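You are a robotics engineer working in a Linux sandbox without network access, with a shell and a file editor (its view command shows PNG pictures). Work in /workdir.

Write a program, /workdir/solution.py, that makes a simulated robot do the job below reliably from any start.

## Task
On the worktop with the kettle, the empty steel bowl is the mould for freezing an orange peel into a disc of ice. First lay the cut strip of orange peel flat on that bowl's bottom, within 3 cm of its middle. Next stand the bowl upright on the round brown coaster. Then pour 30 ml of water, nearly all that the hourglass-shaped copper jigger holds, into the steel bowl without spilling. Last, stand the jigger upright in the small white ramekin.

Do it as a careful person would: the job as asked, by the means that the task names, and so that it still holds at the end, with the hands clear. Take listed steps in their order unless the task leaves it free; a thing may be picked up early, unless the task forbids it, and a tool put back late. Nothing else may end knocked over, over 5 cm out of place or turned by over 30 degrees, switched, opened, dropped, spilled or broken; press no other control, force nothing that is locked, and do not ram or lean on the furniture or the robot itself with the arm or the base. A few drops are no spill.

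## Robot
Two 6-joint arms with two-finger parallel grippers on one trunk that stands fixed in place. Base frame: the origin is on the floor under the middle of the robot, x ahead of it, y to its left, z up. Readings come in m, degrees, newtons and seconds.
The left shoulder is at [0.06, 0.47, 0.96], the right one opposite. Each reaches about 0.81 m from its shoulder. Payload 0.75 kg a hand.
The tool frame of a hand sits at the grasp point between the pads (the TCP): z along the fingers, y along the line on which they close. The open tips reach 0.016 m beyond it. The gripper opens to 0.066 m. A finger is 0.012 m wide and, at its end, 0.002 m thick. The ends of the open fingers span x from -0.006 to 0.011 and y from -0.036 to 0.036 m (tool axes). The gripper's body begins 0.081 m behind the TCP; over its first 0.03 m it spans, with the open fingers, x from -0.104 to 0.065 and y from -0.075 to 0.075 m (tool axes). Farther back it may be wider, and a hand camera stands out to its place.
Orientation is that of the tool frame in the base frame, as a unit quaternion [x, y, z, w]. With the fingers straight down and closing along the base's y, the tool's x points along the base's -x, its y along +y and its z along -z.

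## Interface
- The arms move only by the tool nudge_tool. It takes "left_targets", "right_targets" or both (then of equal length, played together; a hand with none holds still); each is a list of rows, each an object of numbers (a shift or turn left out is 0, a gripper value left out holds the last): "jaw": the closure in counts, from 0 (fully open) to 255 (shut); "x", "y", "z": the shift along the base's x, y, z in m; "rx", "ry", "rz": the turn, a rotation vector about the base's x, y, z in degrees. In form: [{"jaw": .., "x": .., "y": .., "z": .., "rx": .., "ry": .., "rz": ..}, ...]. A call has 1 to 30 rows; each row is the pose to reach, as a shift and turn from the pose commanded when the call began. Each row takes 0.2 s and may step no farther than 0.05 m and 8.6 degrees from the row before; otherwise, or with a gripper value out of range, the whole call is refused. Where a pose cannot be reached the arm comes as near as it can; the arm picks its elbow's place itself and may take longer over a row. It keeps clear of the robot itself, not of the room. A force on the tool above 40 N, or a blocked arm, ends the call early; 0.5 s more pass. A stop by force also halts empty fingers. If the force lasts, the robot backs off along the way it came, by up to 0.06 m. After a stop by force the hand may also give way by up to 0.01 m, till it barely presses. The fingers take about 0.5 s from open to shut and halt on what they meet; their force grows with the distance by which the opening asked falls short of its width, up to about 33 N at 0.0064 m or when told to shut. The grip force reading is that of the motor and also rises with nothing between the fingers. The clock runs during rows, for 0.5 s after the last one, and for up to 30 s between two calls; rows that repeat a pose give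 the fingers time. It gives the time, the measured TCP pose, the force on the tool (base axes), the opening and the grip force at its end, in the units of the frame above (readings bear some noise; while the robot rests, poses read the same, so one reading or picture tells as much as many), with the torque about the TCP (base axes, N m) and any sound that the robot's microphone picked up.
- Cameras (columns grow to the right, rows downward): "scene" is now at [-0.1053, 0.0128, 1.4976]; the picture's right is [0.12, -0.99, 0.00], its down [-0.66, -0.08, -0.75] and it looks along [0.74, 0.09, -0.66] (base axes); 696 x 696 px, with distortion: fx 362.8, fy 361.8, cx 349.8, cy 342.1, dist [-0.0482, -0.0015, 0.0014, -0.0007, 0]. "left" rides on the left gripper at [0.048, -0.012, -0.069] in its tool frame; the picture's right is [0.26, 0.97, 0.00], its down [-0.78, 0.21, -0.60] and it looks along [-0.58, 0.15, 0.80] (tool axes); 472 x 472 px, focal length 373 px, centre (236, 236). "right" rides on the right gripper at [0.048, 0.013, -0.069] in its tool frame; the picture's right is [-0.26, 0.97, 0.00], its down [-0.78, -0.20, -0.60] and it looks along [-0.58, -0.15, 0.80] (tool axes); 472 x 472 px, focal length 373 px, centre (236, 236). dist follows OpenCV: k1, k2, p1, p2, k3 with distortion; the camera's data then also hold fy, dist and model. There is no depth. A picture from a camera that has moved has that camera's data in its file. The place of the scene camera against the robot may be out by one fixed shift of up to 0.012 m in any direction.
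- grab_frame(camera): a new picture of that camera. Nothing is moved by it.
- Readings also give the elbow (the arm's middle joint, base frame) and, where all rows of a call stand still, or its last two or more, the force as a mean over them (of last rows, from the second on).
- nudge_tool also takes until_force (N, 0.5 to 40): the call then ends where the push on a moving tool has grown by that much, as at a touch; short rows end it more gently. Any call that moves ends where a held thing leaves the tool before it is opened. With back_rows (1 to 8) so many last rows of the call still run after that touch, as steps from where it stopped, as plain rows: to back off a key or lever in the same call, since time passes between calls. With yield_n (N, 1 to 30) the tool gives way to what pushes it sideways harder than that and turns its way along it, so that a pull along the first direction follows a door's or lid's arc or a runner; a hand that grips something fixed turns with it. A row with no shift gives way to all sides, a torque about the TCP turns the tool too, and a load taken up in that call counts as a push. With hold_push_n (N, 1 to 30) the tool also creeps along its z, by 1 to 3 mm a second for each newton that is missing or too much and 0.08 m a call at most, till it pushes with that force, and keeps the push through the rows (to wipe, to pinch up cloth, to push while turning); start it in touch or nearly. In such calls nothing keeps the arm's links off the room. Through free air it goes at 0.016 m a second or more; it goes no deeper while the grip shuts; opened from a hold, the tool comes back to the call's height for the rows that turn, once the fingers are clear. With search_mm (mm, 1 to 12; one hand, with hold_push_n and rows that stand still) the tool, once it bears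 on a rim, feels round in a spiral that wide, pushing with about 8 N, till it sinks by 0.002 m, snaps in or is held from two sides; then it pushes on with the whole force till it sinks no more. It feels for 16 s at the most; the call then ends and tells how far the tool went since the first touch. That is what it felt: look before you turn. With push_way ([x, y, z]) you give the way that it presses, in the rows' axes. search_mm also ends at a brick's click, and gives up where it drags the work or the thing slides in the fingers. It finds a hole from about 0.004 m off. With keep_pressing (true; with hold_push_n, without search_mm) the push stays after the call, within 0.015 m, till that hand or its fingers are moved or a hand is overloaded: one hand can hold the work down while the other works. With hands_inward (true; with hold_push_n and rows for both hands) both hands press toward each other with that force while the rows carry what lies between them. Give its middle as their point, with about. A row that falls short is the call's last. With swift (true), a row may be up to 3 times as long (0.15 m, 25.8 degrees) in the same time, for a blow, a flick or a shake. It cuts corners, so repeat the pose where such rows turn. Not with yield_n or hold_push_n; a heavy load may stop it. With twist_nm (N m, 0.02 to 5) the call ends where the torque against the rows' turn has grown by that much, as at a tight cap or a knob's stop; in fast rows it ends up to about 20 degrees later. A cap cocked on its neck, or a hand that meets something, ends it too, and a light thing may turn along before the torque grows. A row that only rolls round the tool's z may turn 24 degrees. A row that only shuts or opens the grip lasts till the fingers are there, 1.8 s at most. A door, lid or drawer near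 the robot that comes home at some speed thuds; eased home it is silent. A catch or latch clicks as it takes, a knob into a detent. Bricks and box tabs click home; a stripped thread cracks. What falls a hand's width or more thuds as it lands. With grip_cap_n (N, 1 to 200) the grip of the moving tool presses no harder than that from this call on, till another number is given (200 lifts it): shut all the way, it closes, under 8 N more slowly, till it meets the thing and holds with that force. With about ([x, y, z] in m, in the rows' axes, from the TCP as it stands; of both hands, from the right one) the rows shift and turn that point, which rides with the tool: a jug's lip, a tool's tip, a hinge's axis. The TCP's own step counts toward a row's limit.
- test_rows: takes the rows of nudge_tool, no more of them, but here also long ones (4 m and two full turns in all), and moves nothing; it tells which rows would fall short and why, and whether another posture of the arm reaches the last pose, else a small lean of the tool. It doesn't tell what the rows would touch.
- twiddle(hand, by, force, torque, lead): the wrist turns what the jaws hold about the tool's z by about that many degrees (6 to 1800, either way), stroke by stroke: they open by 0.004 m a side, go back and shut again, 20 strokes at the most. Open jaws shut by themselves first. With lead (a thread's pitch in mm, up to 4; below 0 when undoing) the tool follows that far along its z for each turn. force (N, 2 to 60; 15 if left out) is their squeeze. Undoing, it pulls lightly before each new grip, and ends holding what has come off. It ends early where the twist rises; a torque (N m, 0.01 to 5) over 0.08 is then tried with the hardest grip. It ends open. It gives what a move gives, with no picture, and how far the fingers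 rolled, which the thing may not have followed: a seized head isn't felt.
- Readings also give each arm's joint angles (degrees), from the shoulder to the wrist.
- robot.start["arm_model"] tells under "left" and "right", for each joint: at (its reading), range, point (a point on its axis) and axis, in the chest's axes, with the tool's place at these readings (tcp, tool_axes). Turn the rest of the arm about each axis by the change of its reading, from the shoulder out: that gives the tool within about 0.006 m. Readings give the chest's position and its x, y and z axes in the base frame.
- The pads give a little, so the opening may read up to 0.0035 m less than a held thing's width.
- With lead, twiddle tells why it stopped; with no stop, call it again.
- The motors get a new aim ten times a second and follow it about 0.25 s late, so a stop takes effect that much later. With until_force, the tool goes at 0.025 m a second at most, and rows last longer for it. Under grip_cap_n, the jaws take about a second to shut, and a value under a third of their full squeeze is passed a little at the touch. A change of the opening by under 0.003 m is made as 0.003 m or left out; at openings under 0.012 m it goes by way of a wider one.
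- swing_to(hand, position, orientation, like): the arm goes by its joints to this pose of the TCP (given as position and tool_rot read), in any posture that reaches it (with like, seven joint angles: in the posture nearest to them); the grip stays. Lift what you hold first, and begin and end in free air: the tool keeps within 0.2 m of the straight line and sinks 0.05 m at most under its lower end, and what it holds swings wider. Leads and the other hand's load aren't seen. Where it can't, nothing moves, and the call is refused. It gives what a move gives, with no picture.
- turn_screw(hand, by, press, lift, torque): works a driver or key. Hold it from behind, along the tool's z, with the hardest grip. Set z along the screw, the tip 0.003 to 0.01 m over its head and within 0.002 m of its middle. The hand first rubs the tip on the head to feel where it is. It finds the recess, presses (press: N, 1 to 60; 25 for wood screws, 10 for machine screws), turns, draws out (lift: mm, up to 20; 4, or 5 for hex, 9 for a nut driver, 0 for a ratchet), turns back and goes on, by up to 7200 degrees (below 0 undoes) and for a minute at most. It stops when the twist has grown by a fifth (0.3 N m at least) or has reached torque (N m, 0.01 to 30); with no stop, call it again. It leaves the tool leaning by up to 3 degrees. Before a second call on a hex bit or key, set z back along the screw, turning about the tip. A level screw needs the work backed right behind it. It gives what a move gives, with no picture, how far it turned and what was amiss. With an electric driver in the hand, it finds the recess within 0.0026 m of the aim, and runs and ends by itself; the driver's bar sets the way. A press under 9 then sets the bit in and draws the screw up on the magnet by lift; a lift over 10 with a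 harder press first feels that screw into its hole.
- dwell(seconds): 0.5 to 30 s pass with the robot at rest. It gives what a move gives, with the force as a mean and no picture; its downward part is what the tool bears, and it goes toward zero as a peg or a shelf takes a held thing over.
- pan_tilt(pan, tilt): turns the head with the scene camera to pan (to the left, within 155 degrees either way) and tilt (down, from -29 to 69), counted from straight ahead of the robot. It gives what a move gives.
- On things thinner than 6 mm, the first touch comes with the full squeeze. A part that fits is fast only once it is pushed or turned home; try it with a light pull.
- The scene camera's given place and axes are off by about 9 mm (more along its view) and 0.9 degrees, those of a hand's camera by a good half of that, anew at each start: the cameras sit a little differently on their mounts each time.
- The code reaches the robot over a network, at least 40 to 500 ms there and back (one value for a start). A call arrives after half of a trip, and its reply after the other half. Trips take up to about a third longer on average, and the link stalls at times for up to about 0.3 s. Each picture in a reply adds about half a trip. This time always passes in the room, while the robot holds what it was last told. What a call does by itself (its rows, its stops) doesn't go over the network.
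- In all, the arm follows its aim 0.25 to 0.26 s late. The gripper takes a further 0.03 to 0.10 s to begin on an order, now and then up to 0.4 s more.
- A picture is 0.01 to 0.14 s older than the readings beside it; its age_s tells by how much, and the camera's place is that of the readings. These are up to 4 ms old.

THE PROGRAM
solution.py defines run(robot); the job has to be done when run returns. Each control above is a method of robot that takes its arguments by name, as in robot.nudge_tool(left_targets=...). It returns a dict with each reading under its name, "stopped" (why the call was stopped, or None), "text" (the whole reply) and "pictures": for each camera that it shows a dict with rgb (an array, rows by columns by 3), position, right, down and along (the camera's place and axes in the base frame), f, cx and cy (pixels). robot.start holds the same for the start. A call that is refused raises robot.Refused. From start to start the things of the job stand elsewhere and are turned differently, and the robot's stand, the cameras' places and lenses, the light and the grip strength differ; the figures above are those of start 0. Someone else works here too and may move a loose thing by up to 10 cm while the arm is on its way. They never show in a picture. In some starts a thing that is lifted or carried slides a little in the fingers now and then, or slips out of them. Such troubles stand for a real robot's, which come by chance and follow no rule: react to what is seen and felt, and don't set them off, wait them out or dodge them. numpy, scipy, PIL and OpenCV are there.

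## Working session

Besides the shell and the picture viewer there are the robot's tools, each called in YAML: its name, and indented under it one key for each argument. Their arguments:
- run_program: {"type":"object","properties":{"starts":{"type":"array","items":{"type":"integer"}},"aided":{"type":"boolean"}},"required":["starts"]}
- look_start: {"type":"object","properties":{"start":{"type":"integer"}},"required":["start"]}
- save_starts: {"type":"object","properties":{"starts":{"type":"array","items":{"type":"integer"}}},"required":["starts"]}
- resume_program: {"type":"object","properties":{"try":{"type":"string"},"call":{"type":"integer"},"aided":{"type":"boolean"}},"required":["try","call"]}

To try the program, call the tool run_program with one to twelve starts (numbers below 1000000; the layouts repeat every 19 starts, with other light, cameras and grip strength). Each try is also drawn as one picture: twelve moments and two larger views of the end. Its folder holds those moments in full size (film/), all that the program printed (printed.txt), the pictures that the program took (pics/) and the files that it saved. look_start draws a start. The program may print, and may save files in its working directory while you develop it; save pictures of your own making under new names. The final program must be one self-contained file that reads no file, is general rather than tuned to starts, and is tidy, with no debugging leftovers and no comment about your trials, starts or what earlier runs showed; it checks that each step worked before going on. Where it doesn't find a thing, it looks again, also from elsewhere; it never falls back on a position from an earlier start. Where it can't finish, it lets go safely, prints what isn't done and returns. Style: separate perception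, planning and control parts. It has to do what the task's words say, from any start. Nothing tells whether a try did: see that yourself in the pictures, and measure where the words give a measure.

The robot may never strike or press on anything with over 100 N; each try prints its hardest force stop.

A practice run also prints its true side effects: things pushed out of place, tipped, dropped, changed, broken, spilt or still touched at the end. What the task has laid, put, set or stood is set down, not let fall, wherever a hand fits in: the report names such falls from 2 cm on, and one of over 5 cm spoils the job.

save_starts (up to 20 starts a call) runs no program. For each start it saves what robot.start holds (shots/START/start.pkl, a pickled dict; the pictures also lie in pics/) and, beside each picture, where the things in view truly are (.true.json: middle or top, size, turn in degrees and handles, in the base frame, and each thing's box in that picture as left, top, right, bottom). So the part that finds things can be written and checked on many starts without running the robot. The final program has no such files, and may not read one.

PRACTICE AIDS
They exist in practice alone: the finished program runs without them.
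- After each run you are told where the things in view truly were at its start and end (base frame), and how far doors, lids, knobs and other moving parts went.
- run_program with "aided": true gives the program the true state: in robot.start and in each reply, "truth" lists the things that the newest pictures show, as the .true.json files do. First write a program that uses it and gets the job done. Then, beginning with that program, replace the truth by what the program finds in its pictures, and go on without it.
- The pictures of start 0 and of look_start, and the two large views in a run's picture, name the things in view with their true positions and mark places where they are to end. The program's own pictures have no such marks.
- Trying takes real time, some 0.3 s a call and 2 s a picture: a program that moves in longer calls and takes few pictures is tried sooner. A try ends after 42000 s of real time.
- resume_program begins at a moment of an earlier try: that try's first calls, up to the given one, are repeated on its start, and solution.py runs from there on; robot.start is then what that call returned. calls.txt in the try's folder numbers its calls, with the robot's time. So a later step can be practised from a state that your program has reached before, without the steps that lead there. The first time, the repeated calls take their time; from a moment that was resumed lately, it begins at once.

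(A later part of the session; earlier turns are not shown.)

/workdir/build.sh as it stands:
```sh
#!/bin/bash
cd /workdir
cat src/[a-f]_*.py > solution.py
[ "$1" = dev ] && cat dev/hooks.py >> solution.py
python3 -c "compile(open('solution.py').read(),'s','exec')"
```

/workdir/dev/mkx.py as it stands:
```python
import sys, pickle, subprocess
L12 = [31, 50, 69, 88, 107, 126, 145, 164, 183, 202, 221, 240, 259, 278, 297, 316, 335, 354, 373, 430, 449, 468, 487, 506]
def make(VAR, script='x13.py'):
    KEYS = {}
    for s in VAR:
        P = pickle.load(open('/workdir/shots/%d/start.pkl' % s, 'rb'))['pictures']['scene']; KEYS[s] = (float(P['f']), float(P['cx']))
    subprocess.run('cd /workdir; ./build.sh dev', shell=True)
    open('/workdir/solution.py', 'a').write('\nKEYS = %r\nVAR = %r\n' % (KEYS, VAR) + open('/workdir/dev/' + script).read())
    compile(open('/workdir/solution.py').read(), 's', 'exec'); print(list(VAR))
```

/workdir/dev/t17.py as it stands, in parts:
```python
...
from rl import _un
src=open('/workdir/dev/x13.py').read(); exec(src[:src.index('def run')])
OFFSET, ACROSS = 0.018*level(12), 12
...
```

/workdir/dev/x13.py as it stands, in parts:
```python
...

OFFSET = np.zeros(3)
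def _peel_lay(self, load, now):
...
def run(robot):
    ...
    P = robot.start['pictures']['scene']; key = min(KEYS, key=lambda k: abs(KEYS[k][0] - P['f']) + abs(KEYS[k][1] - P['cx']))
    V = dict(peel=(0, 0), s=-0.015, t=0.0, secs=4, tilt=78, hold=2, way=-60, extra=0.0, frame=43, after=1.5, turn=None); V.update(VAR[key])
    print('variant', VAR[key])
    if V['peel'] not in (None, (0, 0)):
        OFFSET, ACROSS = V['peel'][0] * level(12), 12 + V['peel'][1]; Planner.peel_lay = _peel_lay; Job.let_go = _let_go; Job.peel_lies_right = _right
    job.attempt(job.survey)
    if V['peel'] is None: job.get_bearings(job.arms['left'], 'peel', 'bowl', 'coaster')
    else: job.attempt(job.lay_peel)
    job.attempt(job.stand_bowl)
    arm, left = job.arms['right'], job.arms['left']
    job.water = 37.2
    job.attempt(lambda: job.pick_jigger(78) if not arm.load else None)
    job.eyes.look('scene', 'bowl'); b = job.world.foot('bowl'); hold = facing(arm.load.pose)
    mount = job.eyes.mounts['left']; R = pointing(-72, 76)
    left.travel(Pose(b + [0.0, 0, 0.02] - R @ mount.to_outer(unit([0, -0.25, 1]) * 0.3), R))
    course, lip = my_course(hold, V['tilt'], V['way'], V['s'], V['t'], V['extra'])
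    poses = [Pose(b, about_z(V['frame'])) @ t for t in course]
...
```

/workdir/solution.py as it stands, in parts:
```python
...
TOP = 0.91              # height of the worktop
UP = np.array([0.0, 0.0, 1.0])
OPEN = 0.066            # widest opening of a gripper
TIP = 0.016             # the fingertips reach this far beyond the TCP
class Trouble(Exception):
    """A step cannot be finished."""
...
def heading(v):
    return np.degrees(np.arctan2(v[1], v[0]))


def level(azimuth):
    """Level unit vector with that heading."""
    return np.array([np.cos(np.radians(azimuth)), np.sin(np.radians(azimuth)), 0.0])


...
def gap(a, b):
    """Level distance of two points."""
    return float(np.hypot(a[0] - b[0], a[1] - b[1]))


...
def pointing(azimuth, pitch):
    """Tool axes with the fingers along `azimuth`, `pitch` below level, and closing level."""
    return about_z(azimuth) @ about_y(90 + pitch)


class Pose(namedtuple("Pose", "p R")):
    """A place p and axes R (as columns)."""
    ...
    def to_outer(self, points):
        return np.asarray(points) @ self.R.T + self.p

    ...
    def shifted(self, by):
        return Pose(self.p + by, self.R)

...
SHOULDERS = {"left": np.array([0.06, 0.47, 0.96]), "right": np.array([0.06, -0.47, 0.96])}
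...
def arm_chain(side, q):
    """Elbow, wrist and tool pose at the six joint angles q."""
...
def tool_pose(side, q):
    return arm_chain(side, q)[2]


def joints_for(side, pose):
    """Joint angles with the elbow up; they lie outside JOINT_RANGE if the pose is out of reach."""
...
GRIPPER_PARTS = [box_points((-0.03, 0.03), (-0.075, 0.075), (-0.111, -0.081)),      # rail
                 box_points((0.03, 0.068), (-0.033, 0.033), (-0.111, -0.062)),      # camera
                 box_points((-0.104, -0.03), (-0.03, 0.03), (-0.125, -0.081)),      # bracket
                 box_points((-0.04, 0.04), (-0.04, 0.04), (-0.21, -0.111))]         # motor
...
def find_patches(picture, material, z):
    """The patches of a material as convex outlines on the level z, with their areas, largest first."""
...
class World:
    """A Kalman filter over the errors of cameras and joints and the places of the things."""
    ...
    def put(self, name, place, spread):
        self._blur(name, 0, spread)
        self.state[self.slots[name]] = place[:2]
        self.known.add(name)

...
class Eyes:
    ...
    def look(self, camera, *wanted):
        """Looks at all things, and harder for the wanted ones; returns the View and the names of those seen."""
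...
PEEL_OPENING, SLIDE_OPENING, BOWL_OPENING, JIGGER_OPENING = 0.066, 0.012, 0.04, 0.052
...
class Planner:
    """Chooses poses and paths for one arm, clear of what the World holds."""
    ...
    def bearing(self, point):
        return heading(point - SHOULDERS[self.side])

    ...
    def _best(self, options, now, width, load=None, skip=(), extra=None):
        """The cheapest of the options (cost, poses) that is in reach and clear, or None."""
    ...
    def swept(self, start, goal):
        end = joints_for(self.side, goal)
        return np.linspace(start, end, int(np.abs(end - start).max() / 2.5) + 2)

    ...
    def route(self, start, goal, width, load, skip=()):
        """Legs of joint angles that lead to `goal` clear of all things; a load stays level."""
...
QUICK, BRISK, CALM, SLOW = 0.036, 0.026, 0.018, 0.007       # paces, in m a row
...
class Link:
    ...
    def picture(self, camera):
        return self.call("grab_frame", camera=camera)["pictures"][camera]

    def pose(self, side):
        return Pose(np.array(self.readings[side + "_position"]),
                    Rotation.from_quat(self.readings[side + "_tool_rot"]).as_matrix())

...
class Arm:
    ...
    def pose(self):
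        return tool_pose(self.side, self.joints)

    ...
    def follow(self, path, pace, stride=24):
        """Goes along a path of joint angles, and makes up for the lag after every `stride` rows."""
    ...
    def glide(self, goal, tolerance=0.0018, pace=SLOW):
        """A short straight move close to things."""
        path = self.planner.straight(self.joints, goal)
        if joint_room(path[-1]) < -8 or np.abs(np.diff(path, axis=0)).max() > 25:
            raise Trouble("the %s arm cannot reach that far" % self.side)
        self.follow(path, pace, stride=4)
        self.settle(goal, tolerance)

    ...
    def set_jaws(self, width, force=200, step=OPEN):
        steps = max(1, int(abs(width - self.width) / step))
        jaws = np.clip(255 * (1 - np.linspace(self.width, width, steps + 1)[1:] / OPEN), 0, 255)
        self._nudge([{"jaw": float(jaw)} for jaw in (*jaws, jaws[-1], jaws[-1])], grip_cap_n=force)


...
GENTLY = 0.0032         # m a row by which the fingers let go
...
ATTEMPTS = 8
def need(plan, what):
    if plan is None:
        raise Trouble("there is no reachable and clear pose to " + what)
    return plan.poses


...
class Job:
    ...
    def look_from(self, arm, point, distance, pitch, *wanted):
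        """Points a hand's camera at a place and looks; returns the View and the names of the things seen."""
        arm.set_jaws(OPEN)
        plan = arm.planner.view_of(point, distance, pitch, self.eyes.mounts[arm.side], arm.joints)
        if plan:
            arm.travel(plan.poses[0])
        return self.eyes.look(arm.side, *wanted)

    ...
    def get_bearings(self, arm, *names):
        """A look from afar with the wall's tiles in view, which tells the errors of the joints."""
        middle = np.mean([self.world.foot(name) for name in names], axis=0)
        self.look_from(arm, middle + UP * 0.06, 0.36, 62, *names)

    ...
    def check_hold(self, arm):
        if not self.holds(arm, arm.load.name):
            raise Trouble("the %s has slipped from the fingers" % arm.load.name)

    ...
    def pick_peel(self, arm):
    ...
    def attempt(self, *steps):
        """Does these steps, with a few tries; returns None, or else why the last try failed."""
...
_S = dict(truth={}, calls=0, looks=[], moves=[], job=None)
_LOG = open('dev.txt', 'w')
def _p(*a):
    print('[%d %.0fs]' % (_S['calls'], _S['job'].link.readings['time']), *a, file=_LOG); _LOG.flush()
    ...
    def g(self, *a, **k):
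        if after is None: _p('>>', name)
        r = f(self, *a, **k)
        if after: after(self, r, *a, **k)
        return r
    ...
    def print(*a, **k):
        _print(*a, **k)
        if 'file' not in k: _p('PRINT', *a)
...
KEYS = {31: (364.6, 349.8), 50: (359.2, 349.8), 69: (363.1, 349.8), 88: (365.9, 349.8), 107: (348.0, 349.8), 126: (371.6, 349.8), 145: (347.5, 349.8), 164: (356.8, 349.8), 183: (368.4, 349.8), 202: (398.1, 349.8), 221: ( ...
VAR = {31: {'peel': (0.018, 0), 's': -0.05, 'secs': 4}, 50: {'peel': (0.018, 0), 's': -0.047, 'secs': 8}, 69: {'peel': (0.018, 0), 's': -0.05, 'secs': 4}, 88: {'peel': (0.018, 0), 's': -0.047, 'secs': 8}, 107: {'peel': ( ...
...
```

```bash
cd /workdir; python3 - <<'E'
import cv2, numpy as np
ims=[cv2.imread('runs/044_start69/pics/%s_left.png'%n) for n in ('021','032','044','048','058','059')]
ims=[cv2.resize(i,None,fx=1.35,fy=1.35,interpolation=cv2.INTER_CUBIC) for i in ims]
cv2.imwrite('pics/v.png',np.vstack([np.hstack(ims[:3]),np.hstack(ims[3:])]))
E
sed -n 14,48p runs/044_start69/dev.txt | cut -c1-170; sed -n 40,66p src/b_see.py; sed -n 322,380p src/b_see.py
```

```text
[9 8s] >> lay_peel
[10 14s]    jaws (0.066,) 0.0659 0.0
[12 17s]    travel left [0.252 0.286 1.135] err (-1 -2 -2) q [-47. -34. 111.   4.  75.  -9.]
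[13 17s] look left ('peel', 'bowl', 'coaster') p(10 -4) b(11 -2) c(9 -4) r(9 -6) | d(1 -1 -0)(0.0 -0.4 -0.3) je(-0.1 -0.2 -0.1 -1.5 -1.7 0.9) | b:0.37/0.80/0.38 c:0.61/0.
[13 17s] >> pick_peel
[14 19s]    jaws (0.066,) 0.0659 0.0
[16 24s]    travel left [0.39  0.126 0.991] err (-0 1 -6) q [-46.  24.  71.   1.  85. -71.]
[17 24s] look scene ('peel',) b(12 -2) c(9 -4) j(9 -7) r(9 -6) | j:0.62/0.97/1.00 c:0.54/0.92/0.64 r:0.34/0.71/1.00 b:0.12/0.69/0.20
[18 24s] look left ('peel',) c(5 -3) | d(2 -0 -0)(-0.3 -0.1 -0.1) je(0.0 -0.2 -0.1 -1.7 -2.0 1.1) | c:0.54/0.97/0.56 b:0.18/0.84/0.16
[18 24s] >> find
[19 24s] look scene ('peel',) b(9 -2) c(5 -3) j(6 -6) r(6 -5) | j:0.62/0.97/1.00 c:0.51/0.92/0.64 r:0.36/0.74/1.00 b:0.12/0.66/0.23
[21 31s]    travel left [0.28  0.498 1.16 ] err (-1 0 2) q [  8. -24.  94.  -1. 108.   8.]
[21 31s]    travel right [ 0.28  -0.498  1.16 ] err (-1 -0 1) q [ -8. -24.  94.   0. 108.  -7.]
[22 31s] look scene ('peel',) p(8 -3) b(8 -2) c(5 -3) j(6 -6) r(6 -6) | j:0.62/0.97/1.00 c:0.60/0.94/1.00 b:0.55/0.93/1.00 r:0.37/0.74/1.00
[25 38s]    travel left [0.388 0.127 0.991] err (1 -0 -0) q [-46.  24.  70.  -0.  86. -70.]
[26 39s]    glide left [0.388 0.127 0.972] err (1 -1 2) 0.2
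[27 39s] look left ('peel',) c(5 -3) | d(1 -0 -0)(-0.1 -0.2 -0.0) je(0.1 -0.1 -0.1 -1.7 -2.0 1.1) | c:0.48/0.97/0.54 b:-
[29 42s]    glide left [0.387 0.127 0.938] err (-1 0 1) 0.3
[35 48s]    lower True err (-1 -0 2)
[36 51s]    jaws (np.float64(0.03750654443193285), 7) 0.0366 1.1
[39 54s]    glide left [0.387 0.127 0.952] err (0 -1 -1) 0.0
[46 66s]    travel left [0.535 0.331 1.008] err (-0 1 -0) q [ -16.   29.   59.    0.   93. -115.]
[47 66s] look scene ('bowl',) b(8 -3) c(5 -3) j(6 -6) r(6 -6) | held tilt 0.3 true None err (7 -1 5) | j:0.62/0.97/1.00 c:0.68/0.99/1.00 b:0.50/0.92/0.75 r:0.36/0.74/1.00
[48 66s] look left ('bowl',)  | d(0 1 0)(0.3 -0.1 -0.1) je(0.0 -0.1 -0.0 -1.3 -2.0 1.2) | held tilt 0.5 true None err (7 1 5) | b:0.25/0.79/0.15 bW:0.35/0.99/0.14
[50 68s]    glide left [0.535 0.332 1.008] err (0 -1 1) 0.6
[53 72s]    glide left [0.535 0.332 0.944] err (-0 -1 2) 0.0
[54 72s] look scene ('bowl',) b(9 -2) c(6 -3) j(6 -6) r(7 -6) | held tilt 0.0 true None err (7 0 6) | j:0.62/0.97/1.00 c:0.68/0.99/1.00 b:0.46/0.90/0.67 r:0.36/0.73/1.00
[58 76s]    lower False err (-1 0 -1)
[58 76s] >> let_go
[58 76s]    put peel [0.535 0.333 0.916] was None
[59 79s]    jaws (0.056,) 0.0555 0.1
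[61 82s]    glide left [0.535 0.332 1.007] err (-0 -1 -1) 0.2
[62 82s] look left ('peel',) p(7 -2) b(6 -4) | d(1 0 0)(-0.0 -0.3 -0.1) je(0.1 -0.0 -0.2 -1.3 -2.2 1.3) | b:0.33/0.78/0.29
[62 82s] >> stand_bowl
[62 82s] >> find
        self.camera = Pose(np.asarray(data["position"], float), Rotation.from_matrix(
            np.column_stack([data["right"], data["down"], data["along"]])).as_matrix())
        self.rgb = np.asarray(data["rgb"])
        log = np.log(cv2.GaussianBlur(self.rgb.astype(np.float32), (0, 0), 0.7) + 10)
        channels = np.dstack([log.mean(2), log[..., 0] - log[..., 1], log[..., 1] - log[..., 2]])
        pale = np.hypot(channels[..., 1], channels[..., 2]) < 0.4
        pale &= channels[..., 0] >= np.percentile(channels[..., 0][pale], 75)
        self.channels = channels - np.median(channels[pale], axis=0)
        self.hidden = np.zeros(self.rgb.shape[:2], np.uint8)
        self.materials = self._materials()
        self._edge_maps = {}

    def _materials(self):
        light, red, yellow = cv2.split(cv2.GaussianBlur(self.channels, (0, 0), 0.8))
        chroma, hue = np.hypot(red, yellow), np.degrees(np.arctan2(yellow, red))
        return {
            "peel": band(chroma, 0.36, 3, 0.12) * band(hue, 69, 95, 4) * band(light, -1.5, 1, 0.2),
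            "cork": band(chroma, 0.26, 0.65, 0.12) * band(hue, 47, 64, 8) * band(light, -1.2, 0, 0.3),
            "copper": band(chroma, 0.18, 0.7, 0.1) * band(hue, 15, 42, 8),
            "fruit": band(chroma, 0.75, 3, 0.15) * band(hue, 35, 66, 4) * band(light, -1.3, 1, 0.2),
            "steel": band(chroma, 0, 0.25, 0.15) * band(light, -4, -0.4, 0.25),
            "china": band(chroma, 0, 0.09, 0.06) * band(light, -0.6, 0.15, 0.2),
            "black": band(chroma, 0, 0.25, 0.15) * band(light, -4, -1.1, 0.3),
        }

    def project(self, points):
        return self.lens.pixels(self.camera.to_inner(points))
    x, y = normals[..., 0], normals[..., 1]
    shift = grid[(edges[..., 0] * (x * x - y * y) + edges[..., 1] * 2 * x * y).sum(1).argmax()]
    for window in (9, 5, 3):
        pixels, normals = projected_edges(picture, points + shift, tangents)
        offsets, found = picture.edges_near(pixels, normals, window, (1, 0, 0), 0.3)
        targets = pixels + normals * offsets[:, None]
        fit = least_squares(lambda s: ((picture.project(points + s) - targets) * normals).sum(1) * found,
                            shift, loss="cauchy", f_scale=window / 4, x_scale=1e-3)
        shift = fit.x
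    return shift if np.mean(found & (np.abs(fit.fun) < 1.2)) > 0.55 else None


Patch = namedtuple("Patch", "middle outline whole")


def find_patches(picture, material, z):
    """The patches of a material as convex outlines on the level z, with their areas, largest first."""
    mask = ((picture.materials[material] > 0.5) & (picture.hidden == 0)).astype(np.uint8)
    labels = cv2.connectedComponents(mask)[1]
    for label in 1 + np.flatnonzero(np.bincount(labels.ravel())[1:] > 30):
        red = picture.rgb[..., 0][labels == label]
        mask[labels == label] = red > 0.6 * np.percentile(red, 80)      # leaves out a mirror image in steel
    mask = cv2.morphologyEx(mask, cv2.MORPH_CLOSE, np.ones((3, 3), np.uint8))
    patches = []
    for contour in cv2.findContours(mask, cv2.RETR_EXTERNAL, cv2.CHAIN_APPROX_NONE)[0]:
        if len(contour) < 20:
            continue
        outline = picture.on_level(cv2.convexHull(contour)[:, 0], z)
        moments = cv2.moments(np.float32(1000 * outline[:, :2]))
        if moments["m00"] > 0:
            middle = np.array([moments["m10"], moments["m01"]]) / moments["m00"] / 1000
            fringe = contour + 3 * np.array([[1, 0], [-1, 0], [0, 1], [0, -1]])
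            whole = picture.shows(fringe).all(1).mean() > 0.93
            patches.append((moments["m00"] / 1e6, Patch(at_height(middle, z), outline, whole)))
    return sorted(patches, key=lambda pair: -pair[0])


def find_peel(picture, near, reach):
    """The Patch of the peel within `reach` of the point `near`, or None."""
    for area, patch in find_patches(picture, "peel", near[2]):
        length = 2 * np.linalg.norm(patch.outline - patch.middle, axis=1).max()
        around = picture.project(patch.middle + 1.3 * (patch.outline - patch.middle))
        on_fruit = picture.look_up(picture.materials["fruit"], around).mean() > 0.15
        if 0.0019 < area < 0.0036 and length < 0.095 and gap(patch.middle, near) < reach and not on_fruit:
            return patch
    return None


def long_axis(outline):
    """Heading across which an outline is narrowest, and its width there."""
    headings = np.arange(-90, 90, 2.0)
    widths = np.array([np.ptp(outline @ level(h + 90)) for h in headings])
    return headings[gaussian_filter1d(widths, 4, mode="wrap").argmin()], widths.min()


JIGGER_BOTTOM, JIGGER_WALL = 0.0507, 0.0007


def water_height(picture, pose, lowest, highest):
```

View /workdir/pics/v.png

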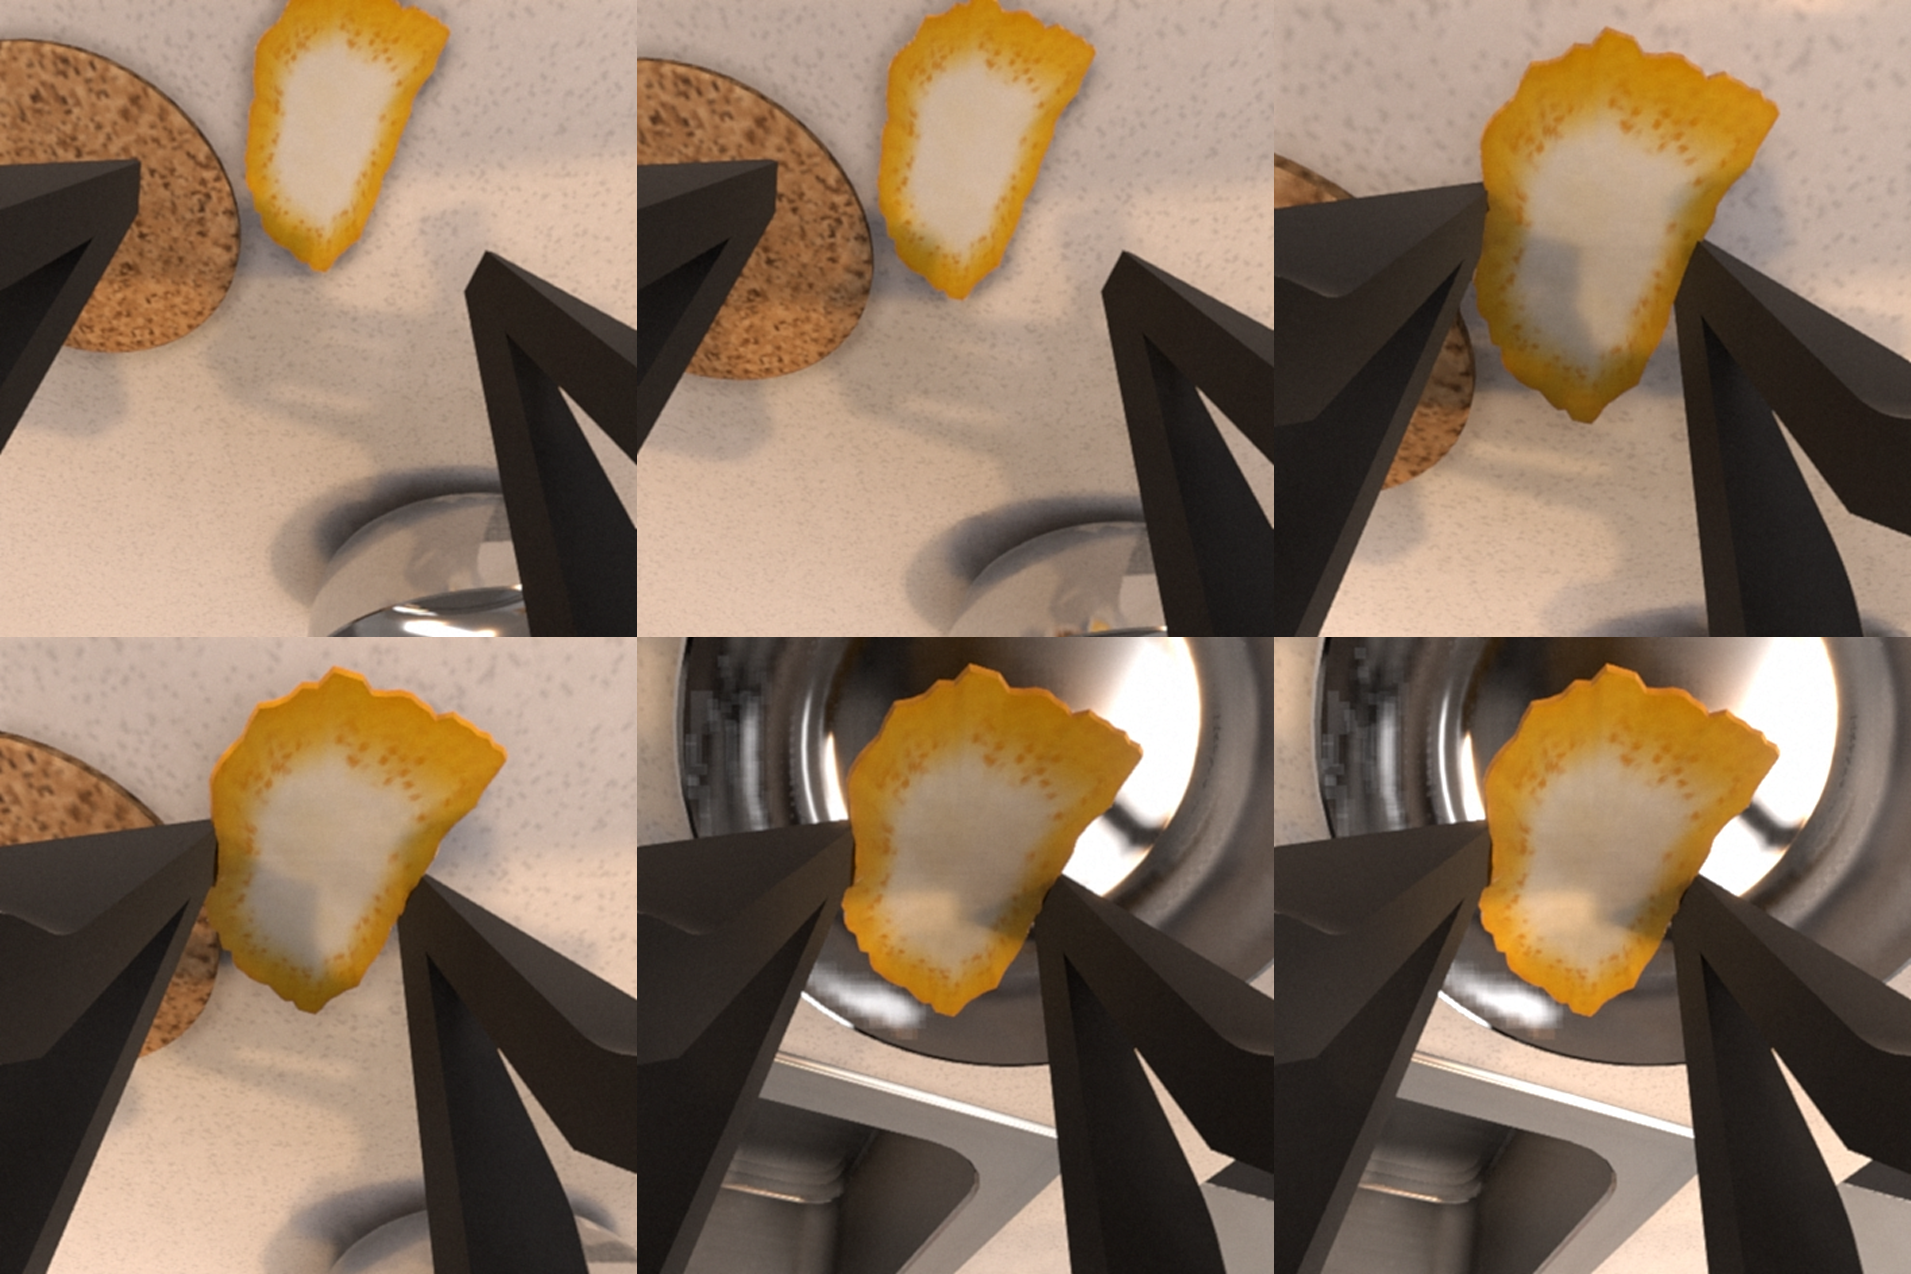

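```bash
cd /workdir; python3 - <<'E'
s=open('dev/x13.py').read()
head=s[:s.index('OFFSET = np.zeros(3)')]
tail=s[s.index("    job.attempt(job.stand_bowl)"):]
mid='''
_fp = find_peel
def find_peel(picture, near, reach):
    r = _fp(picture, near, reach)
    if r or reach > 0.2: return r
    picture.materials['rind'] = np.maximum(picture.materials['peel'], picture.materials['fruit'])
    for area, patch in find_patches(picture, 'rind', near[2]):
        length = 2 * np.linalg.norm(patch.outline - patch.middle, axis=1).max()
        if 0.0017 < area < 0.0036 and length < 0.095 and gap(patch.middle, near) < reach: return patch

def side_up(job):
    job.eyes.look('scene'); t = _S['truth']['orange peel']
    up = np.mean([c[2] for c in t['corners']]) < t['centre'][2]
    _p('PEEL', t, 'dome' if up else 'dish'); return up

def flip(job, V):
    arm = job.arms['left']; w = job.world
    def pick(self, now):
        foot, options = w.foot('peel'), []
        for f in (0, 180):
            az = w.peel_axis + f; R = pointing(az, 90 + V['a'])
            grasp = Pose(foot - TIP * R[:, 2] + UP * 0.001 + V['off'] * level(az), R)
            options.append((0, [grasp.shifted(UP * 0.05), grasp]))
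        return self._best(options, now, PEEL_OPENING)
    job.look_from(arm, w.foot('peel'), 0.2, 85, 'peel')
    old = Planner.peel_pick; Planner.peel_pick = pick
    try: job.pick_peel(arm)
    finally: Planner.peel_pick = old
    job.eyes.look('left')
    spot = np.array([0.385, 0.175, TOP]); R = pointing(arm.planner.bearing(spot), 90 - V['b'])
    stand = Pose(spot + UP * V['h'] - TIP * R[:, 2], R)
    arm.glide(arm.pose.shifted(UP * 0.04), 0.006, CALM)
    arm.follow(arm.planner.swept(arm.joints, stand.shifted(UP * 0.04)), CALM)
    job.check_hold(arm)
    arm.glide(stand.shifted(UP * 0.01), 0.003); side_up(job)
    arm.glide(stand, 0.002); job.eyes.look('left'); side_up(job)
    w.loads['left'] = None; w.put('peel', spot - 0.02 * level(heading(R[:, 2])), 0.03)
    arm.set_jaws(OPEN, step=GENTLY); job.link.picture('left'); side_up(job)
    arm.glide(arm.pose.shifted(UP * 0.07), 0.008, CALM)
    job.look_from(arm, w.foot('peel'), 0.22, 85, 'peel')
    job.peel_picks = 0
    if not side_up(job): raise Trouble('not flipped')

def run(robot):
    global ATTEMPTS
    job = _S['job'] = Job(robot)
    P = robot.start['pictures']['scene']; key = min(KEYS, key=lambda k: abs(KEYS[k][0] - P['f']) + abs(KEYS[k][1] - P['cx']))
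    V = dict(s=-0.05, t=0.0, secs=4, tilt=78, hold=2, way=-60, extra=0.0, frame=43, after=1.5, a=36, b=72, h=0.052, off=0.008); V.update(VAR[key])
    print('variant', VAR[key]); ATTEMPTS = 3
    job.attempt(job.survey)
    job.get_bearings(job.arms['left'], 'peel', 'bowl', 'coaster')
    if job.attempt(lambda: flip(job, V)): return
    if job.attempt(job.lay_peel) or not side_up(job): print('not dome up in the bowl'); return
'''
open('dev/x14.py','w').write(head+mid+tail)
E
cd dev; python3 - <<'E'
from mkx import *
V={}
for i,s in enumerate(L12[:12]):
    V[s]=[dict(secs=6,after=2.5),dict(secs=4,after=4,a=38,b=70,h=0.047),dict(secs=4,after=4,s=-0.015,a=34,b=75,h=0.056)][i%3]
make(V,'x14.py')
E
cd ..; python3 - <<'E'
exec(open('solution.py').read().replace("_LOG = open('dev.txt', 'w')","_LOG=None"))
foot=np.array([0.38,0.13,TOP])
for az in (-20,0,10,180):
  for a in (34,38):
    R=pointing(az,90+a); g=Pose(foot-TIP*R[:,2],R); print(az,a,joints_for('left',g).round(),joints_for('left',g.shifted(UP*0.05)).round(), (g.to_outer(np.vstack(GRIPPER_PARTS))[:,2].min()-TOP).round(3))
spot=np.array([0.385,0.175,TOP])
for b,h in((72,.052),(70,.047),(75,.056)):
    R=pointing(heading(spot-SHOULDERS['left']),90-b); g=Pose(spot+UP*h-TIP*R[:,2],R); print(joints_for('left',g).round(), (g.to_outer(np.vstack(GRIPPER_PARTS))[:,2].min()-TOP).round(3), arm_chain('left',joints_for('left',g))[:2])
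E
```

```text
[31, 50, 69, 88, 107, 126, 145, 164, 183, 202, 221, 240]
-20 34 [-41.  54.  36. -14. 121. -25.] [-41.  57.  20. -16. 134. -29.] 0.022
-20 38 [-41.  60.  26. -16. 129. -27.] [-41.  63.  11. -20. 140. -33.] 0.012
0 34 [-38.  46.  50. -21. 110. -40.] [-38.  46.  42. -23. 119. -44.] 0.022
0 38 [-37.  50.  46. -24. 115. -41.] [-37.  49.  37. -26. 123. -46.] 0.012
10 34 [-36.  43.  57. -24. 104. -47.] [-36.  41.  50. -26. 112. -51.] 0.022
10 38 [-35.  45.  54. -27. 107. -47.] [-35.  44.  47. -29. 115. -51.] 0.012
180 34 [-60.  14. 105.  40.  49.  97.] [-60.  10. 100.  35.  56. 104.] 0.022
180 38 [-61.  14. 107.  46.  48.  90.] [-61.  10. 103.  41.  55.  98.] 0.012
[ -42.   -3.  144. -180.   33.  180.] 0.011 (array([0.09390637, 0.43922345, 1.26245326]), array([0.23310086, 0.31287768, 1.02865497]))
[ -42.   -3.  143.  180.   31. -180.] 0.01 (array([0.09381007, 0.43931086, 1.26247292]), array([0.23491585, 0.31123022, 1.03077374]))
[ -42.   -2.  145.  180.   38. -180.] 0.011 (array([0.09733428, 0.43611196, 1.26171603]), array([0.23072599, 0.31503334, 1.02182727]))
```

```bash
cd /workdir; python3 - <<'E'
s=open('dev/x14.py').read()
old=s[s.index("    spot = np.array([0.385"):s.index("    job.check_hold(arm)\n    arm.glide(stand.shifted(UP * 0.01)")]
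new='''    spot = np.array([0.385, 0.175, TOP]); options = []
    for swing in range(-60, 61, 6):
        R = pointing(arm.planner.bearing(spot) + swing, 90 - V['b']); stand = Pose(spot + UP * V['h'] - TIP * R[:, 2], R)
        options.append((abs(swing) / 25, [stand.shifted(UP * 0.05), stand]))
    stand = need(arm.planner._best(options, arm.joints, OPEN), 'turn the peel over')[1]; R = stand.R
    _p('stand', heading(R[:, 2]), joints_for('left', stand).round())
    arm.glide(arm.pose.shifted(UP * 0.025), 0.006, CALM)
    for leg in arm.planner.route(arm.joints, stand.shifted(UP * 0.04), arm.width, None): arm.follow(np.vstack([arm.joints, leg[1:]]), CALM)
'''
open('dev/x14.py','w').write(s.replace(old,new))
E
cd dev; python3 - <<'E'
from mkx import *
V={}
for i,s in enumerate(L12[:12]):
    V[s]=[dict(secs=6,after=2.5),dict(secs=4,after=4,a=38,b=70,h=0.047),dict(secs=4,after=4,s=-0.015,a=34,b=75,h=0.056)][i%3]
make(V,'x14.py')
E
cd ..; python3 - <<'E'
exec(open('solution.py').read().replace("_LOG = open('dev.txt', 'w')","_LOG=None"))
w=World(); pl=Planner(w,'left')
for n,p in dict(peel=(0.38,0.13),bowl=(0.509,0.331),coaster=(0.45,0.088),jigger=(0.367,-0.17),ramekin=(0.573,-0.107)).items():
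    w.state[w.slots[n]]=p; w.known.add(n)
now=joints_for('left',Pose(np.array([0.36,0.15,1.05]),pointing(-46,85)))
for axis in (-10,5,20):
 for a,b,h in ((36,72,.052),(38,70,.047),(34,75,.056)):
  foot=w.foot('peel'); options=[]
  for f in (0,180):
    az=axis+f; R=pointing(az,90+a); g=Pose(foot-TIP*R[:,2]+UP*0.001+0.008*level(az),R); options.append((0,[g.shifted(UP*0.05),g]))
  P=pl._best(options,now,PEEL_OPENING); q=joints_for('left',P.poses[0])
  spot = np.array([0.385, 0.175, TOP]); options = []
  for swing in range(-60, 61, 6):
        R = pointing(pl.bearing(spot) + swing, 90 - b); stand = Pose(spot + UP * h - TIP * R[:, 2], R)
        options.append((abs(swing) / 25, [stand.shifted(UP * 0.05), stand]))
  S=pl._best(options,q,OPEN); legs=pl.route(q,S.poses[1].shifted(UP*0.04),0.036,None); path=np.vstack(legs)
  print(axis,a,q.round(),joints_for('left',S.poses[1]).round(),heading(S.poses[1].R[:,2]).round(),len(legs),min(tool_pose('left',x).p[2] for x in path).round(3))
E
```

```text
[31, 50, 69, 88, 107, 126, 145, 164, 183, 202, 221, 240]
-10 36 [-59.   6. 107.  37.  48. 110.] [ -28.    0.  140. -129.   42.  149.] -60.0 1 0.974
-10 38 [-60.   6. 108.  40.  47. 107.] [ -28.    0.  140. -128.   39.  147.] -60.0 1 0.974
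-10 34 [-59.   6. 105.  34.  49. 113.] [ -27.    1.  141. -132.   45.  152.] -60.0 1 0.974
5 36 [-62.  11. 100.  39.  60.  96.] [ -28.    0.  140. -129.   42.  149.] -60.0 1 0.974
5 38 [-63.  11. 101.  41.  59.  93.] [ -28.    0.  140. -128.   39.  147.] -60.0 1 0.974
5 34 [-61.  11.  98.  36.  60.  98.] [ -27.    1.  141. -132.   45.  152.] -60.0 1 0.974
20 36 [-33.  39.  55. -30. 107. -57.] [ -64.    4.  134.  108.   51. -139.] -12.0 1 0.974
20 38 [-33.  40.  54. -31. 109. -57.] [ -60.    2.  137.  116.   44. -141.] -18.0 1 0.974
20 34 [-34.  38.  56. -28. 106. -57.] [ -64.    5.  135.  111.   55. -142.] -12.0 1 0.974
```

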